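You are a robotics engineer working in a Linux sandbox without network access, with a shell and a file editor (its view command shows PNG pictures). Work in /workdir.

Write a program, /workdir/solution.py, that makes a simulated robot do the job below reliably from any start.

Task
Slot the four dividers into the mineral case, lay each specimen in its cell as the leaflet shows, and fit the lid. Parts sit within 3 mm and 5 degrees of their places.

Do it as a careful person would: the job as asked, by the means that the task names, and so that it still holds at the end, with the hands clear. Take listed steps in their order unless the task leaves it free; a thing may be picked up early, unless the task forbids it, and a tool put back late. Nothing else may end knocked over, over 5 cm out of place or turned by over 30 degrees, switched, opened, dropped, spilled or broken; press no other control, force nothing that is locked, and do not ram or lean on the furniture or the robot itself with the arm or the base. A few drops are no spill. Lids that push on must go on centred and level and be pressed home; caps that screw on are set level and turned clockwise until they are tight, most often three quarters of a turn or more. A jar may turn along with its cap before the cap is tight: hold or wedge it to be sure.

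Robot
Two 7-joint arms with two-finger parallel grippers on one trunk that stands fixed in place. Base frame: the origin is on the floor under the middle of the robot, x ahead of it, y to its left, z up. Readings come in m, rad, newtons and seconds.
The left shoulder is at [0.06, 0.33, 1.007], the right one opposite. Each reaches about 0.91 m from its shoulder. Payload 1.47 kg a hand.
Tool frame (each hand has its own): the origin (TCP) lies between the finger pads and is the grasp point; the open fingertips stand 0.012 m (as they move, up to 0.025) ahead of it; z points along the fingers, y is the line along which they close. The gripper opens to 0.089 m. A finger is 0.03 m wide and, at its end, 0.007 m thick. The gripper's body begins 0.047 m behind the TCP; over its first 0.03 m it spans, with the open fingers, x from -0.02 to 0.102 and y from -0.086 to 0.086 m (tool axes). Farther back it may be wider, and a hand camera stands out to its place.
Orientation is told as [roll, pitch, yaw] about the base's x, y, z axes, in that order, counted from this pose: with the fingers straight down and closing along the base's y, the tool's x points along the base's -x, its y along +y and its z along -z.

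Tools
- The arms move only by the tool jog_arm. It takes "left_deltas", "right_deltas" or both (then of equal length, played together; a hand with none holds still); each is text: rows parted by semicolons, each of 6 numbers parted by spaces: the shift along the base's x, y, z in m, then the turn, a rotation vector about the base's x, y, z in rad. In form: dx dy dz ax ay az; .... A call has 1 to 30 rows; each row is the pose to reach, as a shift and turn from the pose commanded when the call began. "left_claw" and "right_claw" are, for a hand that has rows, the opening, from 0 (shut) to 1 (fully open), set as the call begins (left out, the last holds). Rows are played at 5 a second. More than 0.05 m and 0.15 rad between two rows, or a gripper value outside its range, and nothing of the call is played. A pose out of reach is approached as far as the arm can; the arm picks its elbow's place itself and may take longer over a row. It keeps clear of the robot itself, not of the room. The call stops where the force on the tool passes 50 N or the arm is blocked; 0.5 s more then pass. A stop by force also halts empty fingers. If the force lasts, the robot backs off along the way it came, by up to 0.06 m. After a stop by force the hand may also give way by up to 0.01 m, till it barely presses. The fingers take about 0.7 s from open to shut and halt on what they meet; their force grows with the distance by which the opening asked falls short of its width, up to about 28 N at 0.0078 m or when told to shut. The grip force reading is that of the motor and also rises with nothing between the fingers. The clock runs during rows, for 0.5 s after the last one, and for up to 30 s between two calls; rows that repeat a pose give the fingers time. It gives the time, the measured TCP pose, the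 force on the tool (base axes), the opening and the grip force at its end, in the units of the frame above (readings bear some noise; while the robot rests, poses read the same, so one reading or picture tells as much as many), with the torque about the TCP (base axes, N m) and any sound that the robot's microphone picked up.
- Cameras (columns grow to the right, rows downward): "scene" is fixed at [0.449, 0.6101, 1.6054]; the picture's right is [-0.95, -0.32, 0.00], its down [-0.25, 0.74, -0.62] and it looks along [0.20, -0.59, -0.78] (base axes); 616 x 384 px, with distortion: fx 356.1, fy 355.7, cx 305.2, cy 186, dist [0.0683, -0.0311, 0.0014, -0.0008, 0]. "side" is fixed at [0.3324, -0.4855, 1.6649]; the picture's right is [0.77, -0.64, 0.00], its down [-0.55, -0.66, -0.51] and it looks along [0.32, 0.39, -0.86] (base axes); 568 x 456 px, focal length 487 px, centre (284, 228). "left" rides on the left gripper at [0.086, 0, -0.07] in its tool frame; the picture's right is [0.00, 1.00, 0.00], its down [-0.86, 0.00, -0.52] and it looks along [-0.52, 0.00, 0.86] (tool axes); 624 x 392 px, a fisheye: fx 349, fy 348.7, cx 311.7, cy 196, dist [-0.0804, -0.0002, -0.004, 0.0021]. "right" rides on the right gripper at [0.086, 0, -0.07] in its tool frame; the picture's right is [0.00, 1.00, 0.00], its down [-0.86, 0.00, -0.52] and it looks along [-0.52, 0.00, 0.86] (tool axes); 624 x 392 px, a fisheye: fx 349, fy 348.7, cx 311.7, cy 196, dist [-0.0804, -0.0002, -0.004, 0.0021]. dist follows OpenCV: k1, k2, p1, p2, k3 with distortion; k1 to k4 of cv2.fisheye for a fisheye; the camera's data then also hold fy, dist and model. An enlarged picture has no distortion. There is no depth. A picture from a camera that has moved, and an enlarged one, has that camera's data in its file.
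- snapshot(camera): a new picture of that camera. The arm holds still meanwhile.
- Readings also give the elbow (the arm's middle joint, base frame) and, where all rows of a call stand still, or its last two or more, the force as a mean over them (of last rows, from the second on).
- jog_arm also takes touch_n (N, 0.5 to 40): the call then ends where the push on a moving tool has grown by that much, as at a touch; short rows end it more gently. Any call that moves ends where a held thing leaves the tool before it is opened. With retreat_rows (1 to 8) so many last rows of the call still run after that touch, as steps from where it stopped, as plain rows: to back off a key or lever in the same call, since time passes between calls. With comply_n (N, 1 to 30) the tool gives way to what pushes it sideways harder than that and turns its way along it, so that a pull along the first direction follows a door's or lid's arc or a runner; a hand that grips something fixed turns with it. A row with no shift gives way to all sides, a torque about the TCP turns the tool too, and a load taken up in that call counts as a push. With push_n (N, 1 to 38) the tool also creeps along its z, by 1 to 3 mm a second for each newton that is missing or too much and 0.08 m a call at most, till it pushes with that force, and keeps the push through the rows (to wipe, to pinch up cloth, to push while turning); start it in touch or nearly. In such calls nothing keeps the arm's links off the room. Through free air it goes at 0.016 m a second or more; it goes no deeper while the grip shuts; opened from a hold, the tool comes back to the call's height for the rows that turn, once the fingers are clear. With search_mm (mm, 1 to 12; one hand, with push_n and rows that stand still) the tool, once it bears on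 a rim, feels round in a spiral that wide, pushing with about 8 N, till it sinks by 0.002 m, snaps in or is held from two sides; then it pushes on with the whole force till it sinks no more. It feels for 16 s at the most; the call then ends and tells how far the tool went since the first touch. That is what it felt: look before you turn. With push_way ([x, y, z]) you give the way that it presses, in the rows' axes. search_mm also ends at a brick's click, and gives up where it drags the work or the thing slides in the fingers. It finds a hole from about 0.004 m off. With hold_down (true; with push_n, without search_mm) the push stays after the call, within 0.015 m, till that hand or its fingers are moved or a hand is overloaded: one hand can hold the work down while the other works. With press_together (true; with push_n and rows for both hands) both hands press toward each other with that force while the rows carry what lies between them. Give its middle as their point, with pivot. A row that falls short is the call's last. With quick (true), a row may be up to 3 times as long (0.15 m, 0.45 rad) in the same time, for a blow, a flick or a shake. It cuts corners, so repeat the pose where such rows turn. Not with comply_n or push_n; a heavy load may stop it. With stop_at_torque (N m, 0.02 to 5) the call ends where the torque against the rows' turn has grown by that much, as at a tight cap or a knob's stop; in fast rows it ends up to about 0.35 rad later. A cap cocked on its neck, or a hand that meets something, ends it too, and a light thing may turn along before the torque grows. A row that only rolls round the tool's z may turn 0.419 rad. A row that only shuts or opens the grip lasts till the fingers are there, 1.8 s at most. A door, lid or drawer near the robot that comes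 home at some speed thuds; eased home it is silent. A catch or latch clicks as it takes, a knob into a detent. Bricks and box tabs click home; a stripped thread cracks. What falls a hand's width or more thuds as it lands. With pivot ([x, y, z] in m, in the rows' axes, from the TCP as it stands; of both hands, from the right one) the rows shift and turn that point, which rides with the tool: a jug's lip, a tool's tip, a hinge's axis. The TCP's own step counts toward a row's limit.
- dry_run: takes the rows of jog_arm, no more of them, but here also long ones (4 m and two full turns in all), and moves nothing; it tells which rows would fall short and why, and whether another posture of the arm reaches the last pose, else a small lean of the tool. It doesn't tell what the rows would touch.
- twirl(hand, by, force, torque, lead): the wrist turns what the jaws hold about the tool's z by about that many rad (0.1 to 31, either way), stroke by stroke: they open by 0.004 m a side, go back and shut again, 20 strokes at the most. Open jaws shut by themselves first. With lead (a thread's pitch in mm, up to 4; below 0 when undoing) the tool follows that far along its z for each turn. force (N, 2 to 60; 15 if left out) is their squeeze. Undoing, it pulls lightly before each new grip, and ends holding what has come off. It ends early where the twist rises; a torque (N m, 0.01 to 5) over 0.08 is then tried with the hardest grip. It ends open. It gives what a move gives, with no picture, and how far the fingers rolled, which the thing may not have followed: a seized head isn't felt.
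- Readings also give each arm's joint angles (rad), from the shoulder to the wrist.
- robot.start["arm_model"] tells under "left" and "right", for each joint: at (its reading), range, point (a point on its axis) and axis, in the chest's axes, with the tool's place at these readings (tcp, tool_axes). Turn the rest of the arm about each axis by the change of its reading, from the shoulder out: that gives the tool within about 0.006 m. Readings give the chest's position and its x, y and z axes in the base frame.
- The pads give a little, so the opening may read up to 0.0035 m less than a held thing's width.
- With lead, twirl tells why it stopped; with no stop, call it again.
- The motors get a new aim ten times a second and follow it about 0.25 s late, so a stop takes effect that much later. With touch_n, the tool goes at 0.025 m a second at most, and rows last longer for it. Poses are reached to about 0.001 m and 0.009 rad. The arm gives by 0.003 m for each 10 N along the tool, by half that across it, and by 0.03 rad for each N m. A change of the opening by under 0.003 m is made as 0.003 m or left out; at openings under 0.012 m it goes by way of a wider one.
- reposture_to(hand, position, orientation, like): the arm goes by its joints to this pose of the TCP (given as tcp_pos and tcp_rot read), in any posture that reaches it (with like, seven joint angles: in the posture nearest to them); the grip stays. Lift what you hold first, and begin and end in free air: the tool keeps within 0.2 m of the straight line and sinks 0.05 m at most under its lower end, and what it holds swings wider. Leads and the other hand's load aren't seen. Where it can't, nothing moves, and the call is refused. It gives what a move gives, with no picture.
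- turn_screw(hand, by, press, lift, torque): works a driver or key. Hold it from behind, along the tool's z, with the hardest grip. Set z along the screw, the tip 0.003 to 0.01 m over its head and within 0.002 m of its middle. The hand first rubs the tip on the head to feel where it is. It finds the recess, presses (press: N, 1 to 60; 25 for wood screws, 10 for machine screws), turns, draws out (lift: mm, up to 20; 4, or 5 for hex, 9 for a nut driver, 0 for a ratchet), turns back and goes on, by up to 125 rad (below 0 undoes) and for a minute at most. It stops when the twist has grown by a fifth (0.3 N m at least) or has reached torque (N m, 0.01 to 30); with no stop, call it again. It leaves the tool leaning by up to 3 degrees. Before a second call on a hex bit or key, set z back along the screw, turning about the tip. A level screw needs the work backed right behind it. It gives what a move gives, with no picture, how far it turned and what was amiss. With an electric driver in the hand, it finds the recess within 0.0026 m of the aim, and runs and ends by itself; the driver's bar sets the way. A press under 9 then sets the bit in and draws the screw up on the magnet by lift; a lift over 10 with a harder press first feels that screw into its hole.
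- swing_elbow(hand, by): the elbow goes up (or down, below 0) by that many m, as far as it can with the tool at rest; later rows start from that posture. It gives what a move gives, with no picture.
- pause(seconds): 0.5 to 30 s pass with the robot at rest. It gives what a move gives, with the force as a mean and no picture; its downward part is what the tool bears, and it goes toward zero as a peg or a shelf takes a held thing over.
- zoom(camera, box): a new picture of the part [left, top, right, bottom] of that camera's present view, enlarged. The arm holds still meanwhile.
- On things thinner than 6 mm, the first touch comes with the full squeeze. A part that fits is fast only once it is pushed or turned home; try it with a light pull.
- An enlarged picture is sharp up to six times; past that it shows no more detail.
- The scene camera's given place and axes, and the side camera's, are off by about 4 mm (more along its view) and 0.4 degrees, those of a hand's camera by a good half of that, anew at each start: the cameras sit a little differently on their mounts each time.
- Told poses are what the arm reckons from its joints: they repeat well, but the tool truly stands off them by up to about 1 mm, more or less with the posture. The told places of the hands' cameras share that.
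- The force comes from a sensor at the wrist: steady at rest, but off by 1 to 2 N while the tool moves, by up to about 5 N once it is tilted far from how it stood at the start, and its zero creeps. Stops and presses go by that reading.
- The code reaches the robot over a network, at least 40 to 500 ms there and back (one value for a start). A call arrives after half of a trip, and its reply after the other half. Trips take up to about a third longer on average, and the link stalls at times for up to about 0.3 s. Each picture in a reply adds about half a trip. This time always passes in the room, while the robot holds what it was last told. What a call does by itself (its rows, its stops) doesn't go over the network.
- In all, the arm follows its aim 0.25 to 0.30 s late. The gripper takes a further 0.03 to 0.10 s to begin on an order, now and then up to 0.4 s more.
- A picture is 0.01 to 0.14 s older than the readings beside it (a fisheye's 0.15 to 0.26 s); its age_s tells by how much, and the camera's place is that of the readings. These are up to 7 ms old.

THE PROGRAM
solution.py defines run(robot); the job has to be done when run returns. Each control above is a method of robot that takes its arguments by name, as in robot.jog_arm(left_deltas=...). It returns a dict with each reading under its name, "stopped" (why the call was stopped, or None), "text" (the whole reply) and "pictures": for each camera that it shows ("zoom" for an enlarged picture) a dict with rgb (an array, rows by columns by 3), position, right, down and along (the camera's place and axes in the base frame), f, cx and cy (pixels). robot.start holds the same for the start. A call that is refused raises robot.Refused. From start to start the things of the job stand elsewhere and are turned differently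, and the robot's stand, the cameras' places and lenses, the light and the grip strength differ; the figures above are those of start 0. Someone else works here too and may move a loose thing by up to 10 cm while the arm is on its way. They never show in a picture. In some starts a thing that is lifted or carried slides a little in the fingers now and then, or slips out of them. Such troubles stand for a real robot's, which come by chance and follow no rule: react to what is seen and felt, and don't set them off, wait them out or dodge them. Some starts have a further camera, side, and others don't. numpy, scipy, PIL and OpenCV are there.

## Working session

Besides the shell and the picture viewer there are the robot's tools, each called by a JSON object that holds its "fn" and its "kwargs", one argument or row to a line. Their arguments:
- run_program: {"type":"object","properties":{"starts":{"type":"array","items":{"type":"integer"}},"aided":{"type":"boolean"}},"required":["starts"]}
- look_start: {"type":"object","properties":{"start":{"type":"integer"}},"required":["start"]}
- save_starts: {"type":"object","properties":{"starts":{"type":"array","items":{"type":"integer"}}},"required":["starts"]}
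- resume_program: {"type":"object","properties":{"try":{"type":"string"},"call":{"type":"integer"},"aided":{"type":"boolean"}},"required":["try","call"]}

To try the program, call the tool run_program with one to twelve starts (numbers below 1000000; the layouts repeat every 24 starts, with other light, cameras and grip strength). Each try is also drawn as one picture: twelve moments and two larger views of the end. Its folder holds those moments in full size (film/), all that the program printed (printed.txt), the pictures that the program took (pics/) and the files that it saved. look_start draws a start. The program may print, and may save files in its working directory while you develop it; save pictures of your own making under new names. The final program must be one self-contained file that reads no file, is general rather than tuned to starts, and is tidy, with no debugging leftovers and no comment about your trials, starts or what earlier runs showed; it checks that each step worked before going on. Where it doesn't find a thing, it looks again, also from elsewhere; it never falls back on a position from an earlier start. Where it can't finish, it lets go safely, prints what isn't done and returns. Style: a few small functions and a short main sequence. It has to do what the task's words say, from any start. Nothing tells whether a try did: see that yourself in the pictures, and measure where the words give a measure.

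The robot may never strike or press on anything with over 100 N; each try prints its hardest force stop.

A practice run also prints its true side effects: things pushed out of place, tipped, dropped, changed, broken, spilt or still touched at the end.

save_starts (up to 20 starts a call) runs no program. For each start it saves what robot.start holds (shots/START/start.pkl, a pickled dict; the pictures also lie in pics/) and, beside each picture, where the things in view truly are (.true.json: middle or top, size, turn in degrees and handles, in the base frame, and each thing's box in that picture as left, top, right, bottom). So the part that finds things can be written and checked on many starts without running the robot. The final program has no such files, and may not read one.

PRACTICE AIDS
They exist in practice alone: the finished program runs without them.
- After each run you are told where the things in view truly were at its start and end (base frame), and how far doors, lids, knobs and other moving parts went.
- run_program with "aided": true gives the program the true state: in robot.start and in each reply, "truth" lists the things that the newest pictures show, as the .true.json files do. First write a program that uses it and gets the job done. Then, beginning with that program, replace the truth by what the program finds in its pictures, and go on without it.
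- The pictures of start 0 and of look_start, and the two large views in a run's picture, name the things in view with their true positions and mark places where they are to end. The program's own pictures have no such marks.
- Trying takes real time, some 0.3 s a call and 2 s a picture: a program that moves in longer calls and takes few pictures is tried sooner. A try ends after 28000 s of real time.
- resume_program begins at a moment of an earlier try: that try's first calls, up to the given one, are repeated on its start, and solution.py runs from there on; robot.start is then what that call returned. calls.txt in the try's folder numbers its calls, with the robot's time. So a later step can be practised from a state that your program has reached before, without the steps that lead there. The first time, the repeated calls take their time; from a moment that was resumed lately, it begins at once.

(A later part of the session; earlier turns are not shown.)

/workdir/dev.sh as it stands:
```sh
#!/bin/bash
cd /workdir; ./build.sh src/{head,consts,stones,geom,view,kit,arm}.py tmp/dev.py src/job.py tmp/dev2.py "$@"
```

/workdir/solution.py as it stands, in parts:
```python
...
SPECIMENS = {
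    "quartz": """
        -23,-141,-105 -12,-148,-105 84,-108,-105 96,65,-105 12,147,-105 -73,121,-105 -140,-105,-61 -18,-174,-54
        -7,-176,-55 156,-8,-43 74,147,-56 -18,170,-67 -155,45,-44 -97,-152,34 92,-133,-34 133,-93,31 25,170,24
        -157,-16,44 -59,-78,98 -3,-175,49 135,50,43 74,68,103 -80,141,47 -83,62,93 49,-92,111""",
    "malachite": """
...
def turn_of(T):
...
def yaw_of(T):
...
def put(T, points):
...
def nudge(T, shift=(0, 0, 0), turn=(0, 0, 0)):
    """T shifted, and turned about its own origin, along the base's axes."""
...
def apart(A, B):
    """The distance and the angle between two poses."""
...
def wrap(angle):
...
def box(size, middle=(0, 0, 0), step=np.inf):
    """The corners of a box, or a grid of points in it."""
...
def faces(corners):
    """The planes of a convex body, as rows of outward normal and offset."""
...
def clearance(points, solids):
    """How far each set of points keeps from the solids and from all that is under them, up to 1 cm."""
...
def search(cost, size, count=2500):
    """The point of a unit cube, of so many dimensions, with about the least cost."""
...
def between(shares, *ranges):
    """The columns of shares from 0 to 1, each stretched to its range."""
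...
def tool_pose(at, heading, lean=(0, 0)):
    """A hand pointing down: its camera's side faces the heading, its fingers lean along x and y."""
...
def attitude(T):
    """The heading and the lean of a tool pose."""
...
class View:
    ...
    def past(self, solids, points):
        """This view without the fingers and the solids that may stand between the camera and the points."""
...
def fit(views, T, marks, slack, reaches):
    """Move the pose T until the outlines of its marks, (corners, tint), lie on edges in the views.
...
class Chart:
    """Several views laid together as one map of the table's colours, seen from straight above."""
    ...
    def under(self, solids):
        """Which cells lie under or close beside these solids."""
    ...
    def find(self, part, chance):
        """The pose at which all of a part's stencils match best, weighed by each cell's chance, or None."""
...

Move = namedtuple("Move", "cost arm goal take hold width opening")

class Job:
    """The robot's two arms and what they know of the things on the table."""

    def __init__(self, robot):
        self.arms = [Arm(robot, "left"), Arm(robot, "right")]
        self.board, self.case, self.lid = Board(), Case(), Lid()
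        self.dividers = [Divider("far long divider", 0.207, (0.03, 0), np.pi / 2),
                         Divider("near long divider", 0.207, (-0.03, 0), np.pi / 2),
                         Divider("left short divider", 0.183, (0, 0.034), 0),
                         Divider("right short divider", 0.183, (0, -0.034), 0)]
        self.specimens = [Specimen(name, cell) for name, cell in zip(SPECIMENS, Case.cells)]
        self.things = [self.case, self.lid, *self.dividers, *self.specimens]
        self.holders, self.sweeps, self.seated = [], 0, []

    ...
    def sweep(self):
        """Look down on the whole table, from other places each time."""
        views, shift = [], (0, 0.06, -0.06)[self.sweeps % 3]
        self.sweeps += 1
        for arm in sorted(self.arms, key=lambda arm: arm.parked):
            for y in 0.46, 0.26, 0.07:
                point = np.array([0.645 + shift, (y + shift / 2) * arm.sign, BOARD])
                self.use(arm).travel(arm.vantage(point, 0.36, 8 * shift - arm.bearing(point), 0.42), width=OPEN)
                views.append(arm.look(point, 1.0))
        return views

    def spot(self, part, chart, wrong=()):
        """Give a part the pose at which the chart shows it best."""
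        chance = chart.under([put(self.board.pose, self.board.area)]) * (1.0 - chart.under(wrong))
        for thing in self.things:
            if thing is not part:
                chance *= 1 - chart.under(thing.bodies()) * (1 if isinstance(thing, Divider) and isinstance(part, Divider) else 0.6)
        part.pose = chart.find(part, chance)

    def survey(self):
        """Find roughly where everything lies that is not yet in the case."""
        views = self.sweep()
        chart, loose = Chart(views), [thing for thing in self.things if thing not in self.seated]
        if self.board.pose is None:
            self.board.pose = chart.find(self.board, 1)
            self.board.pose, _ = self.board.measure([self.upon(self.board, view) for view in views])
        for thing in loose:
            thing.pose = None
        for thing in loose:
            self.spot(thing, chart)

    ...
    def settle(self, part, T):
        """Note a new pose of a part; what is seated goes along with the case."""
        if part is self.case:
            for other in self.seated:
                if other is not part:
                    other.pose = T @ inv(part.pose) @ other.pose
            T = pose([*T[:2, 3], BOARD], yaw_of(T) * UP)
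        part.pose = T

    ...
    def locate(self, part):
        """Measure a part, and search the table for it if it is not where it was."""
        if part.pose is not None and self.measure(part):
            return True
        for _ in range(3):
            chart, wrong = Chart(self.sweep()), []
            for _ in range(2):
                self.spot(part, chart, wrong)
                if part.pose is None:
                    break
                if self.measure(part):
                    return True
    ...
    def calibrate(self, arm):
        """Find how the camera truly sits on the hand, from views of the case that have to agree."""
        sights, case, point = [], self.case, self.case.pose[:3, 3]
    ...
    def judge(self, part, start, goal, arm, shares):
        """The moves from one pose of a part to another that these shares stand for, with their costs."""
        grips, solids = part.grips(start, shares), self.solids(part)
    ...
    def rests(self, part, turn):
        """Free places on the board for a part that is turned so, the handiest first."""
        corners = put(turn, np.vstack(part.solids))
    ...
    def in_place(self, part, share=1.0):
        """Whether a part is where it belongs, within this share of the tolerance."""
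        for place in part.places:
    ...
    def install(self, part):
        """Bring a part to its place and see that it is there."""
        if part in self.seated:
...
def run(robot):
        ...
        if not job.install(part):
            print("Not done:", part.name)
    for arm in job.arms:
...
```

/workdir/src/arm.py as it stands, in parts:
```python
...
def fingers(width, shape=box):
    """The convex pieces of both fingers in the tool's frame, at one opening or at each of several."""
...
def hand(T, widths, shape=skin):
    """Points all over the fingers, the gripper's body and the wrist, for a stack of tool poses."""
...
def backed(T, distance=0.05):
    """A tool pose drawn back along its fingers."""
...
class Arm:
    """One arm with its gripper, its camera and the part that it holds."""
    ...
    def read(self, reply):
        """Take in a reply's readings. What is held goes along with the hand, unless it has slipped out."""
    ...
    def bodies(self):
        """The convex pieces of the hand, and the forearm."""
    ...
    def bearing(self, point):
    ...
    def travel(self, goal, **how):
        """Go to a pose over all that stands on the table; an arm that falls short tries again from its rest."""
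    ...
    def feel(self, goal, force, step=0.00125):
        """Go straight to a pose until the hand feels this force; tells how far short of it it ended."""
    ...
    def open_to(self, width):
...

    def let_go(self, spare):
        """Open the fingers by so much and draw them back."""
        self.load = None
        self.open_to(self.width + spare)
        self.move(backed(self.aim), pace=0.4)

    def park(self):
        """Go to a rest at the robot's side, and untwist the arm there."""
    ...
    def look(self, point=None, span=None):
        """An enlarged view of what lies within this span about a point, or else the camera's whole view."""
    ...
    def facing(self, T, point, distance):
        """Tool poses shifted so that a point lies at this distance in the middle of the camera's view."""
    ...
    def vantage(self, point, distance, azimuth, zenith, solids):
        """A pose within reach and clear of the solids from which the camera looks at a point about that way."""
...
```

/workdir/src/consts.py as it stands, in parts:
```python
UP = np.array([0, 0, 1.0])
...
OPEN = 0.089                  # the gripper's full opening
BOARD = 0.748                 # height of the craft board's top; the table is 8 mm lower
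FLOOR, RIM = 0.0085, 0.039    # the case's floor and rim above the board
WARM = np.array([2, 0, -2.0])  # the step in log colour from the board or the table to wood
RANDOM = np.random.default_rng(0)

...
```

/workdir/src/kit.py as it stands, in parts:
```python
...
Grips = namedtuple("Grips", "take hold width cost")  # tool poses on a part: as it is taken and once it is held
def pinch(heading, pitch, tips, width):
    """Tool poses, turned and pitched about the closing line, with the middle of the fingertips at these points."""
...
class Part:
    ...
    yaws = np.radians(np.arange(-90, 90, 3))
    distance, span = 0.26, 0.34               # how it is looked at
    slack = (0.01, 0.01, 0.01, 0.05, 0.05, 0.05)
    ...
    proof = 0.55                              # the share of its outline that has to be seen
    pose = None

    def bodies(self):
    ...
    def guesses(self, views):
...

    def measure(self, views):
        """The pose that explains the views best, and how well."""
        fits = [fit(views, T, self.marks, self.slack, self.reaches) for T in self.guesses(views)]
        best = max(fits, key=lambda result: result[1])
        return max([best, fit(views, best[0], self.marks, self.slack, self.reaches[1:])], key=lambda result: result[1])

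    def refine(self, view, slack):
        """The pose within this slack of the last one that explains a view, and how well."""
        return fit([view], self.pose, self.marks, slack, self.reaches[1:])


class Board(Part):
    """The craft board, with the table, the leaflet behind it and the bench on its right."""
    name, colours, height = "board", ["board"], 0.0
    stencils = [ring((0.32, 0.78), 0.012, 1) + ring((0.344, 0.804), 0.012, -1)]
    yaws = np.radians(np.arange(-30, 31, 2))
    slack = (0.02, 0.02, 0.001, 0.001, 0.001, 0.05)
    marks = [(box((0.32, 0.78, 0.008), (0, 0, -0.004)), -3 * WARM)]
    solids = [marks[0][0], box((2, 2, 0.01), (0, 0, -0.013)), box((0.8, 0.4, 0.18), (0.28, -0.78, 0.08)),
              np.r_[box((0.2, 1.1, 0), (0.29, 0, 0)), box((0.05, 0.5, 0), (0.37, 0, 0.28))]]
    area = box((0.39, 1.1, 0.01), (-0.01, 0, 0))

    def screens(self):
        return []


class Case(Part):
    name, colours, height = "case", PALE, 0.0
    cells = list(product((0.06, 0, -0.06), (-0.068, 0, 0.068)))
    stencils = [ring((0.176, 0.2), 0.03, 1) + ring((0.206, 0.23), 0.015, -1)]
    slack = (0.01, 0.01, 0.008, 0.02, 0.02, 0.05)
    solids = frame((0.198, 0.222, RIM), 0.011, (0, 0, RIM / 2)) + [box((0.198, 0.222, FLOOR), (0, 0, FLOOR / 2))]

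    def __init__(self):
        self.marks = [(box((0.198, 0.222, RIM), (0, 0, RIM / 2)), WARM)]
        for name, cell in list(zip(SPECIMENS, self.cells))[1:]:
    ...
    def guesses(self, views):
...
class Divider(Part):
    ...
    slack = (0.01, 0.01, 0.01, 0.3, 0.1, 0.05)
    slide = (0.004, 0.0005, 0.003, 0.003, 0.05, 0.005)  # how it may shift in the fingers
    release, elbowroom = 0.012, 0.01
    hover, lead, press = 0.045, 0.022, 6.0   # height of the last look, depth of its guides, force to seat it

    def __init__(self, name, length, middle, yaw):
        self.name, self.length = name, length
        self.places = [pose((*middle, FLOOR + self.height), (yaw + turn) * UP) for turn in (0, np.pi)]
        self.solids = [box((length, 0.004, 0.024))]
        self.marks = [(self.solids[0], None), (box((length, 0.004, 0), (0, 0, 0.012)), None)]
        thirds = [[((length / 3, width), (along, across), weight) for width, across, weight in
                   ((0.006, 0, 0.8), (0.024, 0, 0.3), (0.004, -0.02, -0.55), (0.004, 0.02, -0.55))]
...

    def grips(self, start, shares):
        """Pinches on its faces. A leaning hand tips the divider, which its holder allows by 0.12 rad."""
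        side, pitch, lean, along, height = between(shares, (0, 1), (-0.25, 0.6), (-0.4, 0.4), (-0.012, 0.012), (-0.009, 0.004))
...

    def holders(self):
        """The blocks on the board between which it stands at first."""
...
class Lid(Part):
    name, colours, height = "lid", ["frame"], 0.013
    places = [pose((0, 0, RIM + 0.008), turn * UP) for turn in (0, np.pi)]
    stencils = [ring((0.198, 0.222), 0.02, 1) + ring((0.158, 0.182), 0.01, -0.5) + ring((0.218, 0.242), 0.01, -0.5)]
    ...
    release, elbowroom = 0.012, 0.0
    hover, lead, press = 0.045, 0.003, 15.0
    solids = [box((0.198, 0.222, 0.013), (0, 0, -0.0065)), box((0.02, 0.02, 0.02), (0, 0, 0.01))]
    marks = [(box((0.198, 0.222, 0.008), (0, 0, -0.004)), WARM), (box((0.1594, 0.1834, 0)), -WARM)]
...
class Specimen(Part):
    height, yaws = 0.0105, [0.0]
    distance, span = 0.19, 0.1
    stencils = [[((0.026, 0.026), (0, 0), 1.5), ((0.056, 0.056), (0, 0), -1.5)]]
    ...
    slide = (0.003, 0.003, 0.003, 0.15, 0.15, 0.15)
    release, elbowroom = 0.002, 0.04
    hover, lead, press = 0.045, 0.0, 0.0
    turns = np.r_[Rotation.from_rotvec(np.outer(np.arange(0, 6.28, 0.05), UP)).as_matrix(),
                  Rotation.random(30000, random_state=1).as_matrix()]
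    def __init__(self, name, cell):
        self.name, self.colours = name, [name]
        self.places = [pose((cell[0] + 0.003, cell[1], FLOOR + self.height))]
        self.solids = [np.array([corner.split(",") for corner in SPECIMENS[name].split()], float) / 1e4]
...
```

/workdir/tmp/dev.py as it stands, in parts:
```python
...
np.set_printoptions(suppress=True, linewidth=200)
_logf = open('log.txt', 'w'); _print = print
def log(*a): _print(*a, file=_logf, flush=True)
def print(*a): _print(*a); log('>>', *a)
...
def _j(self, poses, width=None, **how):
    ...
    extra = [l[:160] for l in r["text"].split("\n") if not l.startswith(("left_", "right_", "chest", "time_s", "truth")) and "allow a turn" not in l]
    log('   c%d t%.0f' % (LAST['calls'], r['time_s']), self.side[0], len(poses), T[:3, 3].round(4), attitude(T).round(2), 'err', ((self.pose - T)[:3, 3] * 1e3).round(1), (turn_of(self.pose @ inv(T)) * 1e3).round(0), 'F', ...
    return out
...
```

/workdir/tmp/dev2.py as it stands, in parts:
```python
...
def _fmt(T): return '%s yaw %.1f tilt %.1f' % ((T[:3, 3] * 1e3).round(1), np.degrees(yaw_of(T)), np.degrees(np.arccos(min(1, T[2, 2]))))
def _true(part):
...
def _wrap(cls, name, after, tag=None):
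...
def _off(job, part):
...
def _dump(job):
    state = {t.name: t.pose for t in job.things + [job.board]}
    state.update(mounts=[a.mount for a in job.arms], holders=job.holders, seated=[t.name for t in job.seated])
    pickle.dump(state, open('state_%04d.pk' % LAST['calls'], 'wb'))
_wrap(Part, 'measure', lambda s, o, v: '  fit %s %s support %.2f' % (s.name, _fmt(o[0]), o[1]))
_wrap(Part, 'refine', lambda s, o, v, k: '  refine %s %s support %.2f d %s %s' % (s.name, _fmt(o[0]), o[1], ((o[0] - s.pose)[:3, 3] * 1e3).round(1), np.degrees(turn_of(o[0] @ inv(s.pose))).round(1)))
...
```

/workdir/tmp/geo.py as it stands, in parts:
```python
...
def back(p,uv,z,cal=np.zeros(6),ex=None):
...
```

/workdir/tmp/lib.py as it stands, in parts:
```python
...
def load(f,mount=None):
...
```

View /workdir/tmp/v1.png

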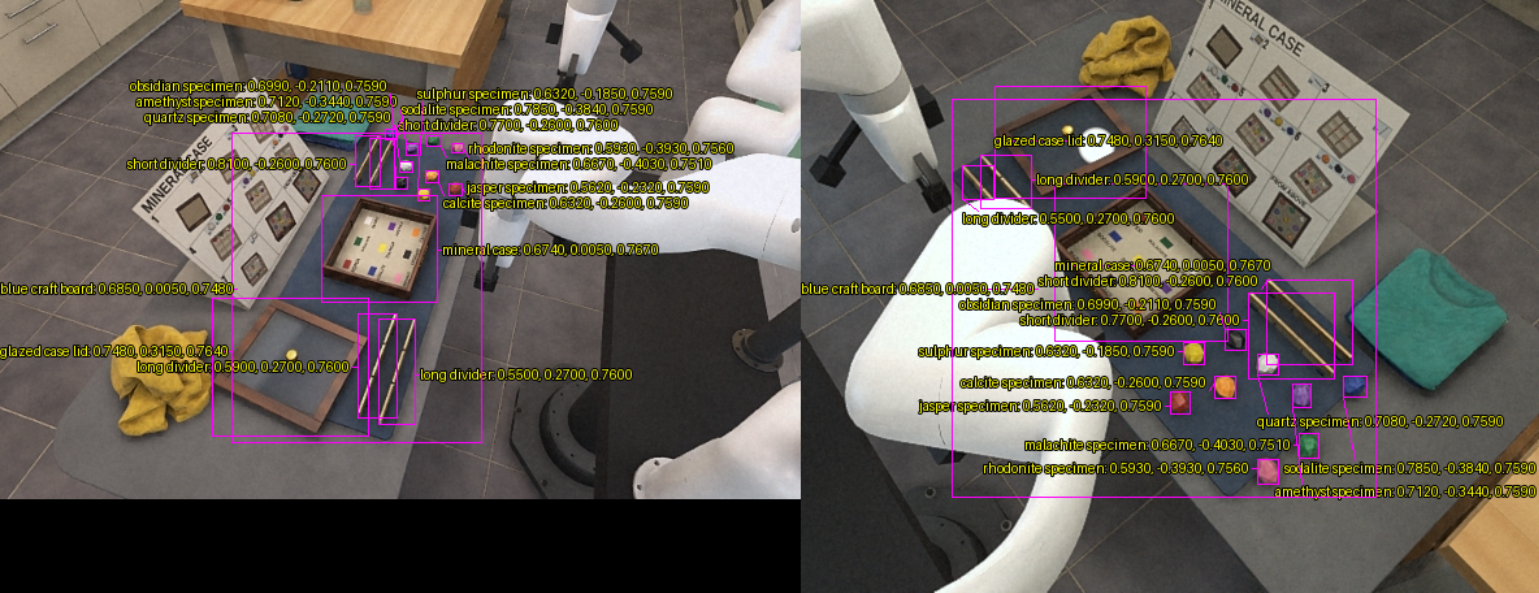

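```bash
cd /workdir; cat > src/job.py <<'EOF'


# ---------------------------------------------------------------- the job

Move = namedtuple("Move", "cost arm goal take hold width opening")


def crowding(T, widths, solids):
    """The cost of tool poses at which the hand comes close to the solids."""
    gaps = clearance(hand(T, widths), solids)
    return 0.3 * (np.maximum(0.003 - gaps, 0) / 0.001) ** 2 + HOPELESS * (gaps < -0.0013)


class Job:
    """The robot's two arms and what they know of the things on the table."""

    def __init__(self, robot):
        self.arms = [Arm(robot, "left"), Arm(robot, "right")]
        self.board, self.case, self.lid = Board(), Case(), Lid()
        self.dividers = [Divider("far long divider", 0.207, (0.03, 0), np.pi / 2),
                         Divider("near long divider", 0.207, (-0.03, 0), np.pi / 2),
                         Divider("left short divider", 0.183, (0, 0.034), 0),
                         Divider("right short divider", 0.183, (0, -0.034), 0)]
        self.specimens = [Specimen(name, cell) for name, cell in zip(SPECIMENS, Case.cells)]
        self.things = [self.case, self.lid, *self.dividers, *self.specimens]
        self.holders, self.seated, self.sweeps, self.case_known = [], [], 0, False

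    def other(self, arm):
        return self.arms[arm is self.arms[0]]

    def use(self, arm):
        """Get the other arm out of this one's way, unless it holds something."""
        if not self.other(arm).load:
            self.other(arm).park()
        return arm

    def busy(self, but=None):
        """The solids of an arm that holds something."""
        return [body for arm in self.arms if arm.load and arm is not but for body in arm.bodies()]

    def solids(self, but=None):
        return [body for thing in [self.board, *self.things] if thing is not but for body in thing.bodies()] + self.holders

    def upon(self, part, views):
        """The views without what hides a part."""
        screens = [body for thing in self.things if thing is not part for body in thing.screens()]
        return [view.past(screens, np.vstack(part.bodies())) for view in views]

    def inside(self, T):
        return (abs(inv(self.case.pose) @ T)[:3, 3] < (0.1, 0.11, 0.07)).all()

    # finding things

    def sweep(self):
        """Look down on the whole table, from other places each time."""
        views, shift = [], (0, 0.06, -0.06)[self.sweeps % 3]
        self.sweeps += 1
        for arm in sorted(self.arms, key=lambda arm: arm.parked):
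            for y in (0.46, 0.26, 0.07)[::1 if arm.parked else -1]:
                point = np.array([0.645 + shift, (y + shift / 2) * arm.sign, BOARD])
                T = tool_pose(point, -8 * shift * arm.sign, (0.42 + 2 * max(shift, 0), 0))
                self.use(arm).travel(arm.facing(T, point, 0.36), width=OPEN)
                views.append(arm.look(point, 1.0))
        return views

    def spot(self, part, chart, wrong=()):
        """Give a part the pose at which the chart shows it best."""
        chance = chart.under([put(self.board.pose, self.board.area)]) * (1.0 - chart.under(wrong))
        for thing in self.things:
            if thing is not part:
                chance *= 1 - chart.under(thing.bodies()) * (1 if isinstance(thing, Divider) and isinstance(part, Divider) else 0.6)
        part.pose = chart.find(part, chance)

    def survey(self):
        """Find roughly where everything lies that is not yet in the case."""
        views = self.sweep()
        chart, loose = Chart(views), [thing for thing in self.things if thing not in self.seated]
        if self.board.pose is None:
            self.board.pose = chart.find(self.board, 1)
            self.board.pose, _ = self.board.measure(self.upon(self.board, views))
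        else:
            loose.remove(self.case)
        for thing in loose:
            thing.pose = None
        for thing in loose:
            self.spot(thing, chart)

    def nearest(self, part):
        """The arm that is to look at a part; for the case, either will do."""
        return min(self.arms, key=lambda arm: norm(part.pose[:3, 3] - arm.shoulder) + 0.15 * self.inside(part.pose) * arm.parked)

    def views(self, part, arm, count=3):
        """Look at a part from all round."""
        point, views = part.pose[:3, 3], []
        sides = np.arctan2(part.pose[1, 0], part.pose[0, 0]) + np.pi * (0.5 + 2 * np.arange(count) / count)
        poses = [arm.vantage(point, part.distance, side, part.zenith, self.solids()) for side in sides]
        poses.sort(key=lambda T: wrap(attitude(T)[0] - arm.bearing(point)), reverse=arm.sign * arm.joints[6] > 0)
        for T in poses:
            self.use(arm).travel(T, width=OPEN)
            views.append(arm.look(point, part.span))
        return views

    def measure(self, part):
        """Measure a part near where it was last seen, and the case if it lies in it; tells whether it is there."""
        arm = self.nearest(part)
        T, support = part.measure(self.upon(part, self.views(part, arm)))
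        if support > part.proof:
            self.settle(part, T)
            if part is not self.case and self.inside(T):
                self.follow_case(arm)
        return support > part.proof

    def settle(self, part, T):
        """Note a new pose of a part; what is seated goes along with the case."""
        if part is self.case:
            T, self.case_known = pose([*T[:2, 3], BOARD], yaw_of(T) * UP), True
            for place in self.seated:
                place.pose = T @ inv(self.case_pose) @ place.pose
            self.case_pose = T
        part.pose = T

    def follow_case(self, arm):
        """Bring the case's pose up to date from where an arm stands; gives the views."""
        views = [arm.look(), arm.look(self.case.pose[:3, 3], 0.34)]
        T, support = self.case.refine(self.upon(self.case, views), (0.003, 0.003, 0.0003, 0.001, 0.001, 0.01))
        self.case_known = support > 0.5
        if self.case_known:
            self.settle(self.case, T)
        return views

    def locate(self, part):
        """Measure a part, and search the table for it if it is not where it was."""
        if part.pose is not None and self.measure(part):
            return True
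        for _ in range(3):
            chart, wrong = Chart(self.sweep()), []
            for _ in range(2):
                self.spot(part, chart, wrong)
                if part.pose is None:
                    break
                if self.measure(part):
                    return True
                wrong += part.bodies()
        return False

    def calibrate(self, arm):
        """Find how the camera truly sits on the hand, from views of the case that have to agree."""
        if self.case.pose is None:
            return False
        fits = [(view.camera, *self.case.measure([view])) for view in self.upon(self.case, self.views(self.case, arm, 5))]
        fits = [(camera, T) for camera, T, support in fits if support > 0.7]
        if len(fits) < 4:
            return False
        corners, start = box((0.15, 0.15, 0)), pose([*fits[0][1][:2, 3], BOARD], yaw_of(fits[0][1]) * UP)

        def misses(x):
            level = put(start @ pose([*x[6:8], 0], x[8] * UP), corners)
            seen = [put(camera @ pose(x[:3], x[3:6]) @ inv(camera) @ T, corners) - level for camera, T in fits]
            return np.r_[np.ravel(seen), 0.2 * x[:6]]
        x = least_squares(misses, np.zeros(9)).x
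        if misses(x).std() < 0.001:
            arm.mount = arm.mount @ pose(x[:3], x[3:6])
            self.settle(self.case, start @ pose([*x[6:8], 0], x[8] * UP))
        return misses(x).std() < 0.001

    def prepare(self):
        """Get to know the table and both cameras; tells whether that worked."""
        self.survey()
        self.holders = [block for divider in self.dividers if divider.pose is not None for block in divider.holders()]
        return all(self.calibrate(arm) or self.locate(self.case) and self.calibrate(arm)
                   for arm in sorted(self.arms, key=lambda arm: arm.parked))

    # choosing how to move a part

    def judge(self, part, start, goal, arm, shares):
        """The moves from one pose of a part to another that these shares stand for, with their costs."""
        grips, solids = part.grips(start, shares), self.solids(part)
        first, last, spare = start @ grips.take, goal @ grips.hold, 0.003 + 0.021 * shares[:, -1]
        room = np.min([arm.room(nudge(T, rise * UP)) for T in (first, last) for rise in (0, 0.06)], axis=0)
        costs = grips.cost + 60 * np.maximum(0.015 - room, 0) + 0.005 / spare + 0.2 * arm.parked
        costs += sum(2 * (1 + T[:, 2, 2]) + 5 * T[:, 2, 1] ** 2 for T in (first, last)) + (room < 0.002) * 1e3 * (1 - room)
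        able = costs < 1e3
        costs[able] += crowding(first[able], (grips.width + spare)[able], solids + self.busy())
        costs[able] += crowding(last[able], grips.width[able] + part.release, solids)
        return Move(costs, arm, goal, grips.take, grips.hold, grips.width, grips.width + spare)

    def plan(self, part, start, goals, arms=None):
        """The best way for one of the free arms to bring a part from a pose to one of the goals."""
        moves = []
        for arm, goal in product(arms or [arm for arm in self.arms if not arm.load], goals):
            best = search(lambda shares: self.judge(part, start, goal, arm, shares).cost, 6)
            cost, _, _, *grip = self.judge(part, start, goal, arm, best)
            moves.append(Move(cost[0], arm, goal, *(value[0] for value in grip)))
        return min(moves, key=lambda move: move.cost)

    def offer(self, part, start):
        """The best way to hold up a fallen divider by its edges, so that the other hand can take it by its faces."""
        point = (self.board.pose[0, 3] - 0.05, 0, 0.87)
        return min((self.plan(part, start, pose(point, (arm.sign * np.pi / 4, 0, 0)) @ pose(turn=(0 * UP, np.pi * UP)), [arm])
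                    for arm in self.arms), key=lambda move: move.cost)

    def onward(self, part, start):
        """The best move from a pose toward a part's place."""
        if isinstance(part, Divider) and abs(start[2, 2]) < 0.55:
            return self.offer(part, start)
        return self.plan(part, start, self.case.pose @ part.places)

    def rests(self, part, turn):
        """Free places on the board for a part that is turned so, the handiest first."""
        corners = np.vstack(part.solids)
        low, high, depth = corners.min(0), corners.max(0), put(turn, corners)[:, 2].min()
        spots = put(self.board.pose, box((0.26, 0.7, 0), step=0.02))
        spots = spots[np.argsort(norm(spots - (0.5, 0, 0), axis=1))]
        area = put(turn, box(high - low + part.elbowroom, (high + low) / 2, 0.015)) * (1, 1, 0) + 0.009 * UP
        free = clearance(spots[:, None] + area, self.solids(part)) > 0.008
        return [nudge(turn, spot - depth * UP) for spot in spots[free][:36:12]]

    def route(self, part):
        """The next move for a part: toward its place, or else to a rest from where that is easier."""
        direct = self.onward(part, part.pose)
        if direct.cost < part.easy or self.busy():
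            return direct
        tipping = np.cross(part.pose[:3, 2], UP)
        tilt = np.arctan2(norm(tipping), part.pose[2, 2])
        for righting, share in product(part.rightings(tilt), (1, 0.5, 0)):
            turn = pose(turn=tipping / (norm(tipping) + 1e-9) * righting) @ pose(turn=turn_of(part.pose))
            turn = nudge(turn, turn=share * min(wrap(yaw_of(self.case.pose @ part.places) - yaw_of(turn)), key=abs) * UP)
            for rest in self.rests(part, turn):
                move = self.plan(part, part.pose, [rest])
                if move.cost < min(direct.cost - 1, 20):
                    if 0 < righting < tilt or self.onward(part, rest).cost < min(direct.cost - 1.5, 20):
                        return move
                    if direct.cost < 2 * part.easy:
                        return direct
        return direct

    def aim(self, arm, goal):
        """The tool pose that sets the held part on a goal, or a little beside it where that frees the fingers."""
        part, solids = arm.load, self.solids(arm.load)

        def poses(shares):
            offsets = (2 * shares - 1) * part.leeway
            return goal @ pose(offsets[:, :3], offsets[:, 3:]) @ inv(arm.grip)

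        def cost(shares):
            T = poses(shares)
            return 12 * norm(shares - 0.5, axis=1) ** 2 + crowding(T, arm.width + part.release, solids) + HOPELESS * (arm.room(T) < -0.003)
        best = search(cost, 6, 200)
        return poses(best)[0] if cost(best)[0] < HOPELESS else None

    # moving a part

    def take(self, part, move):
        """Grip a part, on the table or in the other hand; tells whether it is held."""
        arm, giver = self.use(move.arm), self.other(move.arm)
        if not arm.travel(backed(part.pose @ move.take, 0.1 if giver.load else 0.05), width=move.opening):
            return False
        if not giver.load:
            views = self.upon(part, [arm.look(part.pose[:3, 3], part.span)])
            T, support = part.refine(views, (0.002, 0.002, 0.0005, 0.005, 0.005, 0.02))
            if support < 0.5:
                return False
            part.pose = T
        goal = part.pose @ move.take
        arm.move(backed(goal, 0.04))
        if arm.feel(goal, 3.0, 0.003) < 0.003 or arm.feel(goal, 3.0) < 0.003:
            arm.open_to(0)
            if -0.003 < arm.width - move.width < 0.005:
                slip = inv(arm.pose) @ goal
                arm.load, arm.grip = part, pose(slip[:3, 3] * (1, 0, 1), turn_of(slip) * (0, 1, 0)) @ inv(move.hold)
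        if not arm.load:
            arm.let_go(move.opening - arm.width)
        if giver.load:
            giver.open_to(0)
        if giver.load and arm.load:
            giver.let_go(0.016, 0.1)
        return arm.load is not None

    def spotter(self, arm):
        """A view of a held divider from the other hand, set right by the case; its own hand sees only its edge."""
        eye, point = self.other(arm), arm.load.pose[:3, 3] - 0.02 * UP
        eye.travel(eye.vantage(point, 0.4, -0.75 * eye.sign, 0.85, self.solids() + self.busy()), width=OPEN)
        view = eye.look(point, 0.3).past(arm.bodies()[:-1], point[None])
        T, support = self.case.refine(self.upon(self.case, [view]), (0.003, 0.003, 0.003, 0.002, 0.002, 0.004))
        if support > 0.5:
            view.camera = self.case.pose @ inv(T) @ view.camera
        return view

    def sight(self, arm):
        """Measure the case under a hand and how its part lies in the fingers; tells whether both were seen."""
        part, views = arm.load, self.follow_case(arm)
        if not self.case_known:
            return False
        if part is not self.lid:
            views = [self.spotter(arm) if isinstance(part, Divider) else arm.look(part.pose[:3, 3], 0.07)]
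        slides = pose(list(product([0], [0], (0, 0, 0, 0.004, 0.004, 0.004))), list(product([0], (0, -0.12, 0.12) * 2, [0])))
        T, support = part.best(self.upon(part, views), arm.pose @ slides @ arm.grip, part.slide)
        if support > 0.5:
            part.pose, arm.grip = T, inv(arm.pose) @ T
        return support > 0.5

    def lay(self, arm, goal):
        """Carry the held part to a goal and lower it by touch, trying anew where it catches; tells whether it is out of the hand."""
        part, seating, place = arm.load, self.inside(goal), inv(self.case.pose) @ goal
        for _ in range(12 if seating else 3):
            end = self.aim(arm, goal)
            if end is None:
                break
            self.use(arm).move(arm.over(arm.aim), arm.over(end), pace=0.6)
            if arm.load and seating:
                goal = self.case.pose @ place
                end = self.aim(arm, self.case.pose @ place) if self.sight(arm) else None
            if end is None or not arm.load or not arm.move(arm.over(end, RIM + 0.004)):
                break
            left = arm.feel(nudge(end, -0.003 * UP), 2.0) - 0.003
            if arm.load and seating and left < part.lead:
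                left = arm.feel(nudge(end, -0.008 * UP), part.press, 0.001) - 0.008
            if left < 0.0025 or not arm.load:
                arm.let_go(part.release)
                break
        return not arm.load

    def put_down(self, arm, home=None):
        """Free a hand of its part: back where it lay, or on a free place, or else right where it is."""
        goals = [] if home is None or self.inside(home) or home[2, 3] > 0.85 else [home]
        if not any(self.lay(arm, goal) for goal in goals + self.rests(arm.load, pose(turn=turn_of(arm.load.pose)))):
            arm.feel(nudge(arm.aim, (BOARD - arm.aim[2, 3]) * UP), 2.0)
            arm.let_go(0.01)

    def carry(self, part, move):
        """Make a move. A part that is to change hands stays held."""
        arm, home = move.arm, part.pose
        if self.take(part, move):
            if move.goal[2, 3] > 0.85:
                arm.travel(move.goal @ inv(arm.grip), pace=0.6)
            elif not self.lay(arm, move.goal):
                self.put_down(arm, home)

    def in_place(self, part, share=1.0):
        """Whether a part is where it belongs, within this share of the tolerance."""
        for goal in self.case.pose @ part.places:
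            distance, angle = apart(part.pose, goal)
            corner = norm(put(part.pose, part.solids[0]) - put(goal, part.solids[0]), axis=1).max()
            if max(distance / 0.003, angle / np.radians(5), corner / 0.004) < share:
                return True
        return False

    def install(self, part):
        """Bring a part to its place and see that it is there."""
        if part in self.seated:
            self.seated.remove(part)
        for attempt in range(12):
            if not self.busy() and not (self.locate(part) and (self.case_known or self.locate(self.case))):
                return False
            if self.in_place(part, 0.75 if attempt < 6 else 1.0):
                self.seated.append(part)
                return True
            move = self.route(part)
            if move.cost > HOPELESS:
                return False
            self.carry(part, move)
        return False

    def finish(self):
        for arm in self.arms:
            if arm.load:
                self.put_down(arm)
        for arm in self.arms:
            arm.park()


def run(robot):
    job = Job(robot)
    if job.prepare():
        for part in job.dividers + job.specimens + [job.lid]:
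            if not job.install(part):
                print("Not done:", part.name)
                break
    job.finish()
EOF
python3 - <<'EOF'
s=open('/workdir/src/arm.py').read()
s=s.replace('''    def let_go(self, spare):
        """Open the fingers by so much and draw them back."""
        self.load = None
        self.open_to(self.width + spare)
        self.move(backed(self.aim), pace=0.4)
''','''    def let_go(self, spare, distance=0.05):
        """Open the fingers by so much and draw them back."""
        self.load = None
        self.open_to(self.width + spare)
        self.move(backed(self.aim, distance), pace=0.2)

    def over(self, T, height=0.055):
        """A tool pose raised until all of the held part is at least this high above the board."""
        return nudge(T, max(0, BOARD + height - put(T @ self.grip, np.vstack(self.load.solids))[:, 2].min()) * UP)
''')
open('/workdir/src/arm.py','w').write(s)
s=open('/workdir/src/consts.py').read()
s=s.replace("RANDOM =","HOPELESS = 100                 # the cost of a move that can't be made\nRANDOM =")
open('/workdir/src/consts.py','w').write(s)

s=open('/workdir/src/kit.py').read()
s=s.replace("    distance, span = 0.26, 0.34               # how it is looked at","    distance, zenith, span = 0.26, 0.45, 0.34  # how it is looked at")
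s=s.replace("    pose = None\n","""    leeway = np.zeros(6)                      # how far beside its place it may be set
    easy = 20                                 # the cost of a move up to which no better one is sought
    pose = None
""")
a=s.index('    def measure(self, views):'); b=s.index('class Board')
s=s[:a]+'''    def rightings(self, tilt):
        """The angles by which it may be turned back toward upright in one move."""
        return [tilt] if tilt < 0.9 else [min(tilt, 1.4), 0.9, 0.5]

    def best(self, views, guesses, slack):
        """The pose that explains the views best, and how well; the first guess is the likeliest."""
        fits = [fit(views, T, self.marks, slack, self.reaches) for T in guesses]
        return fits[np.argmax([support + 0.05 * (index == 0) for index, (_, support) in enumerate(fits)])]

    def measure(self, views):
        T, _ = self.best(views, self.guesses(views), self.slack)
        return fit(views, T, self.marks, self.slack, self.reaches[1:])

    def refine(self, views, slack):
        """The pose within this slack of the last one that explains the views, and how well."""
        return fit(views, self.pose, self.marks, slack, self.reaches[1:])


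'''+s[b:]
s=s.replace('''    slide = (0.004, 0.0005, 0.003, 0.003, 0.05, 0.005)  # how it may shift in the fingers
    release, elbowroom = 0.012, 0.01
    hover, lead, press = 0.045, 0.022, 6.0   # height of the last look, depth of its guides, force to seat it
''','''    slide = (0.01, 0.0002, 0.01, 0.002, 0.1, 0.001)  # how it may shift in the fingers
    zenith, release, elbowroom = 0.65, 0.012, 0.01
    lead, press = 0.022, 6.0                 # the depth of its guides and the force to seat it
''')
s=s.replace("self.places = [pose((*middle, FLOOR + self.height), (yaw + turn) * UP) for turn in (0, np.pi)]","self.places = pose((*middle, FLOOR + self.height), (yaw * UP, (yaw + np.pi) * UP))")
s=s.replace("places = [pose((0, 0, RIM + 0.008), turn * UP) for turn in (0, np.pi)]","places = pose((0, 0, RIM + 0.008), (0 * UP, np.pi * UP))")
s=s.replace("self.places = [pose((cell[0] + 0.003, cell[1], FLOOR + self.height))]","self.places = pose([(cell[0] + 0.003, cell[1], FLOOR + self.height)])")
s=s.replace("    hover, lead, press = 0.045, 0.003, 15.0\n","    lead, press = 0.003, 15.0\n")
s=s.replace("    hover, lead, press = 0.045, 0.0, 0.0\n","    lead, easy, leeway = -1, 4, (0.0012, 0.0012, 0, 0.05, 0.05, 0.03)\n")
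s=s.replace("release, elbowroom = 0.002, 0.04","release, elbowroom = 0.0025, 0.04")
s=s.replace("distance, span = 0.19, 0.1","distance, span = 0.19, 0.1")
a=s.index('    def grips(self, start, shares):\n        """Pinches on its faces'); b=s.index('    def holders')
s=s[:a]+'''    def measure(self, views):
        """Its pose, with the side of the notches told by how well they show on either."""
        T, support = super().measure(views)
        both = T @ pose(turn=[(0, 0, 0), (np.pi, 0, 0)])
        return max(both, key=lambda T: fit(views, T, self.notches, np.full(6, 1e-4), [0.003])[1] + 0.15 * T[2, 2]), support

    def rightings(self, tilt):
        """One that has fallen stays so, and one that stands on its head is toppled."""
        return [tilt if tilt < 1 else tilt - np.pi / 2 if tilt < 2.15 else 0.5]

    def grips(self, start, shares):
        if abs(start[2, 2]) < 0.55:
            return self.edge_grips(pose(turn=(-np.sign(start[2, 1]) * np.pi / 2, 0, 0)), shares)
        return self.face_grips(pose(turn=(np.pi * (start[2, 2] < 0), 0, 0)), shares)

    def face_grips(self, upright, shares):
        """Pinches on its faces. A leaning hand tips the divider, which its holder allows by 0.12 rad."""
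        side, pitch, lean, along, height = between(shares, (0, 1), (-0.25, 0.6), (-0.4, 0.4), (-0.012, 0.012), (-0.009, 0.004))
        height += 0.015 * abs(np.sin(pitch))
        holds = pinch(np.pi * side.round(), pitch, np.c_[along, 0 * along, height], 0.004)
        middle = height / 2 + 0.006
        pivot = np.outer(middle - (middle + 0.012) * 0.12 / np.maximum(abs(lean), 0.12), UP)
        takes = pose(pivot, np.outer(lean, (1, 0, 0))) @ pose(-pivot) @ holds
        costs = 12 * abs(lean) + 30 * abs(along) + 100 * abs(height + 0.006 - 0.02 * abs(lean)) + abs(pitch - 0.25)
        return Grips(upright @ takes, upright @ holds, 0.004 + 0 * pitch, costs + 1e3 * (height > 0.006))

    def edge_grips(self, flat, shares):
        """Pinches across its edges as it lies flat, far enough from its middle to leave that free."""
        side, pitch, lean, along = between(shares, (0, 1), (-0.4, 0.4), (-0.09, 0.09), (-0.025, 0.025))
        height = -0.002 + 0.015 * abs(np.sin(pitch)) + 0.012 * abs(lean)
        holds = flat @ pinch(np.pi * side.round(), pitch, np.c_[along + 0.052 * np.sign(along), 0 * along, height], 0.024)
        takes = flat @ pose(turn=np.outer(lean, (1, 0, 0))) @ inv(flat) @ holds
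        return Grips(takes, holds, 0.024 + 0 * pitch, 40 * abs(lean) + 30 * abs(along) + 20 * abs(pitch))

'''+s[b:]
s=s.replace('''        thirds = [[''','''        spacing, edge = (0.034, 0.006) if length > 0.2 else (0.03, -0.006)
        self.notches = [(box((0.005, 0.004, 0.012), (side * spacing, 0, edge)), None) for side in (-1, 1)]
        thirds = [[''')
open('/workdir/src/kit.py','w').write(s)

s=open('/workdir/tmp/dev.py').read()
s=s.replace("'q567', r[self.side + '_joint angles'][4:]","'q', np.round(r[self.side + '_joint angles'], 1)")
open('/workdir/tmp/dev.py','w').write(s)
s=open('/workdir/tmp/dev2.py').read()
a=s.index("_wrap(Part, 'measure'")
s=s[:a]+'''_wrap(Part, 'best', lambda s, o, v, g, k: '  best %s %s support %.2f d %s %s' % (s.name, _fmt(o[0]), o[1], ((o[0] - s.pose)[:3, 3] * 1e3).round(1), np.degrees(turn_of(o[0] @ inv(s.pose))).round(1)))
_wrap(Part, 'refine', lambda s, o, v, k: '  refine %s %s support %.2f d %s %s' % (s.name, _fmt(o[0]), o[1], ((o[0] - s.pose)[:3, 3] * 1e3).round(1), np.degrees(turn_of(o[0] @ inv(s.pose))).round(1)))
_wrap(Job, 'survey', lambda s, o: 'SURVEY ' + '; '.join('%s %s' % (t.name, None if t.pose is None else t.pose[:2, 3].round(3)) for t in s.things), 'survey')
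_wrap(Job, 'sweep', lambda s, o: 'SWEEP', 'sweep')
_wrap(Job, 'calibrate', lambda s, o, a: 'CALIB %s %s %s %s case %s' % (a.side, o, (a.mount[:3, 3] * 1e3).round(1), (turn_of(a.mount) * 1e3).round(1), _fmt(s.case.pose)), 'calib')
_wrap(Job, 'measure', lambda s, o, p: (_dump(s), 'MEASURE %s %s %s %s %s' % (p.name, o, _fmt(p.pose), _true(p), _off(s, p) if hasattr(p, 'places') and s.inside(p.pose) else ''))[1], 'meas')
_wrap(Job, 'route', lambda s, o, p: 'ROUTE %s %s %s cost %.1f w %.1f+%.1f take %s hold %s' % (p.name, o.arm.side, 'seat' if s.inside(o.goal) else 'REST %s' % o.goal[:3, 3].round(3), o.cost, o.width * 1e3, (o.opening - o.width) * 1e3, attitude(p.pose @ o.take).round(2), attitude(o.goal @ o.hold).round(2)))
_wrap(Job, 'take', lambda s, o, p, m: 'TAKE %s %s width %.1f (%.1f)' % (p.name, o, m.arm.width * 1e3, m.width * 1e3), 'take')
_wrap(Job, 'sight', lambda s, o, a: (_dump(s), 'SIGHT %s %s %s %s' % (a.load.name, o, _fmt(a.load.pose), _true(a.load)))[1], 'sight')
_wrap(Job, 'aim', lambda s, o, a, g: '  aim None' if o is None else '  aim off %s gap %.1f' % (((inv(g) @ o @ a.grip)[:3, 3] * 1e3).round(1), clearance(hand(o[None], a.width + a.load.release), s.solids(a.load))[0] * 1e3))
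_wrap(Arm, 'feel', lambda s, o, g, f, *k: '  feel %.0fN left %.1f' % (f, o * 1e3))
_wrap(Job, 'put_down', lambda s, o, *a: 'PUTDOWN')
_wrap(Job, 'carry', lambda s, o, p, m: 'CARRY %s %s' % (p.name, _off(s, p)))
_wrap(Job, 'install', lambda s, o, p: (_dump(s), 'INSTALL %s %s call %d t %.0f' % (p.name, o, LAST['calls'], LAST['reply']['time_s']))[1])
'''
s=s.replace("seated=[t.name for t in job.seated])","seated=[t.name for t in job.seated], looks=_count[0], truth=LAST['truth'])")
s=s.replace("'state_%04d.pk' % LAST['calls']","'state_%04d.pk' % _count[0]")
s+='''
_install = Job.install
_BUDGET = [260]
def _limited(self, part):
    self.limit = LAST['calls'] + _BUDGET[0]
    return _install(self, part)
Job.install = _limited
_locate = Job.locate
Job.locate = lambda self, part: LAST['calls'] < getattr(self, 'limit', 1e9) and _locate(self, part)
'''
open('/workdir/tmp/dev2.py','w').write(s)
EOF
cat > tmp/fake.py <<'EOF'
# offline smoke test: ideal robot, blank pictures
import pickle,sys,numpy as np
ns={}; exec(open('/workdir/solution.py').read().replace("open('log.txt'","open('/workdir/tmp/fakelog.txt'"),ns); globals().update(ns)
class R:
    class Refused(Exception): pass
    start=pickle.load(open('/workdir/shots/0/start.pkl','rb'))
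job=Job(R()); a=job.arms[0]
import time; t=time.time()
job.board.pose=pose((.685,.005,.748)); job.case.pose=pose((.675,.005,.748))
for p in (.675,0,.76),(.81,-.26,.76),(.55,.27,.76):
  for az in np.pi*(.5+2*np.arange(3)/3):
    arm=job.arms[p[1]<0]; T=arm.vantage(np.array(p),.26,az,.65,job.solids()); w=(T@arm.camera)[:3,2]
    print(p,round(az,2),T[:3,3].round(3),attitude(T).round(2),np.arctan2(w[1],w[0]).round(2),np.arccos(-w[2]).round(2),arm.room(T).round(3))
print(time.time()-t)
d=job.dividers[0]
for P in pose((.57,.27,.75),(0,0,1.57))@pose(turn=(1.57,0,0)),pose((.57,.27,.75),(0,0,1.57))@pose(turn=(-1.57,0,0)),pose((.77,-.26,.75),(0,0,1.57))@pose(turn=(1.57,0,0)):
    d.pose=P; m=job.route(d); print(m.cost,m.arm.side,attitude(P@m.take).round(2),attitude(m.goal@m.hold).round(2),(m.goal@m.hold)[:3,3].round(3),time.time()-t)
    arm=m.arm; arm.load=d; arm.pose=m.goal@m.hold; arm.width=.024; d.pose=m.goal
    m=job.route(d); print('  ',m.cost,m.arm.side,attitude(d.pose@m.take).round(2),(d.pose@m.take)[:3,3].round(3),attitude(m.goal@m.hold).round(2)); arm.load=None
EOF
./dev.sh; cd tmp; python3 fake.py
```

```text
(0.675, 0, 0.76) 1.57 [ 0.657 -0.068  0.905] [-1.15  0.25  0.15] 1.57 0.64 0.016
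(0.675, 0, 0.76) 3.67 [0.721 0.051 0.905] [ 0.15  0.02 -0.29] -2.57 0.63 0.018
(0.675, 0, 0.76) 5.76 [0.596 0.014 0.899] [1.88 0.44 0.22] -0.53 0.65 0.02
(0.81, -0.26, 0.76) 1.57 [ 0.792 -0.328  0.903] [-1.19  0.24  0.15] 1.56 0.65 0.031
(0.81, -0.26, 0.76) 3.67 [ 0.81  -0.231  0.917] [ 0.39  0.29 -0.07] -2.26 0.34 0.016
(0.81, -0.26, 0.76) 5.76 [ 0.752 -0.231  0.906] [2.5  0.13 0.01] -0.53 0.65 0.038
(0.55, 0.27, 0.76) 1.57 [0.559 0.205 0.907] [-1.78 -0.13  0.12] 1.57 0.65 0.097
(0.55, 0.27, 0.76) 3.67 [0.607 0.302 0.907] [ 0.55 -0.1  -0.05] -2.61 0.65 0.094
(0.55, 0.27, 0.76) 5.76 [0.495 0.303 0.909] [ 2.53  0.1  -0.03] -0.56 0.64 0.016
1.249413013458252
3.5397332252349716 left [ 1.57 -0.   -0.  ] [-0.   -0.   -0.79] [0.583 0.016 0.886] 2.612036943435669
   3.987916055436158 right [ 0.1  -0.26  0.77] [ 0.641 -0.013  0.883] [-1.57  0.    0.23]
3.5471931861907704 left [-1.57 -0.    0.  ] [-0.   -0.   -0.79] [0.582 0.016 0.886] 5.739323139190674
   3.9893701329120232 right [ 0.1  -0.26  0.77] [ 0.641 -0.013  0.883] [-1.57  0.    0.23]
4.156827591391849 right [-1.57  0.   -0.  ] [-0.    0.    0.79] [ 0.689 -0.016  0.886] 8.149442195892334
   3.469009218616244 left [ 0.08  0.22 -0.77] [0.63  0.013 0.883] [-1.57 -0.   -0.2 ]
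```

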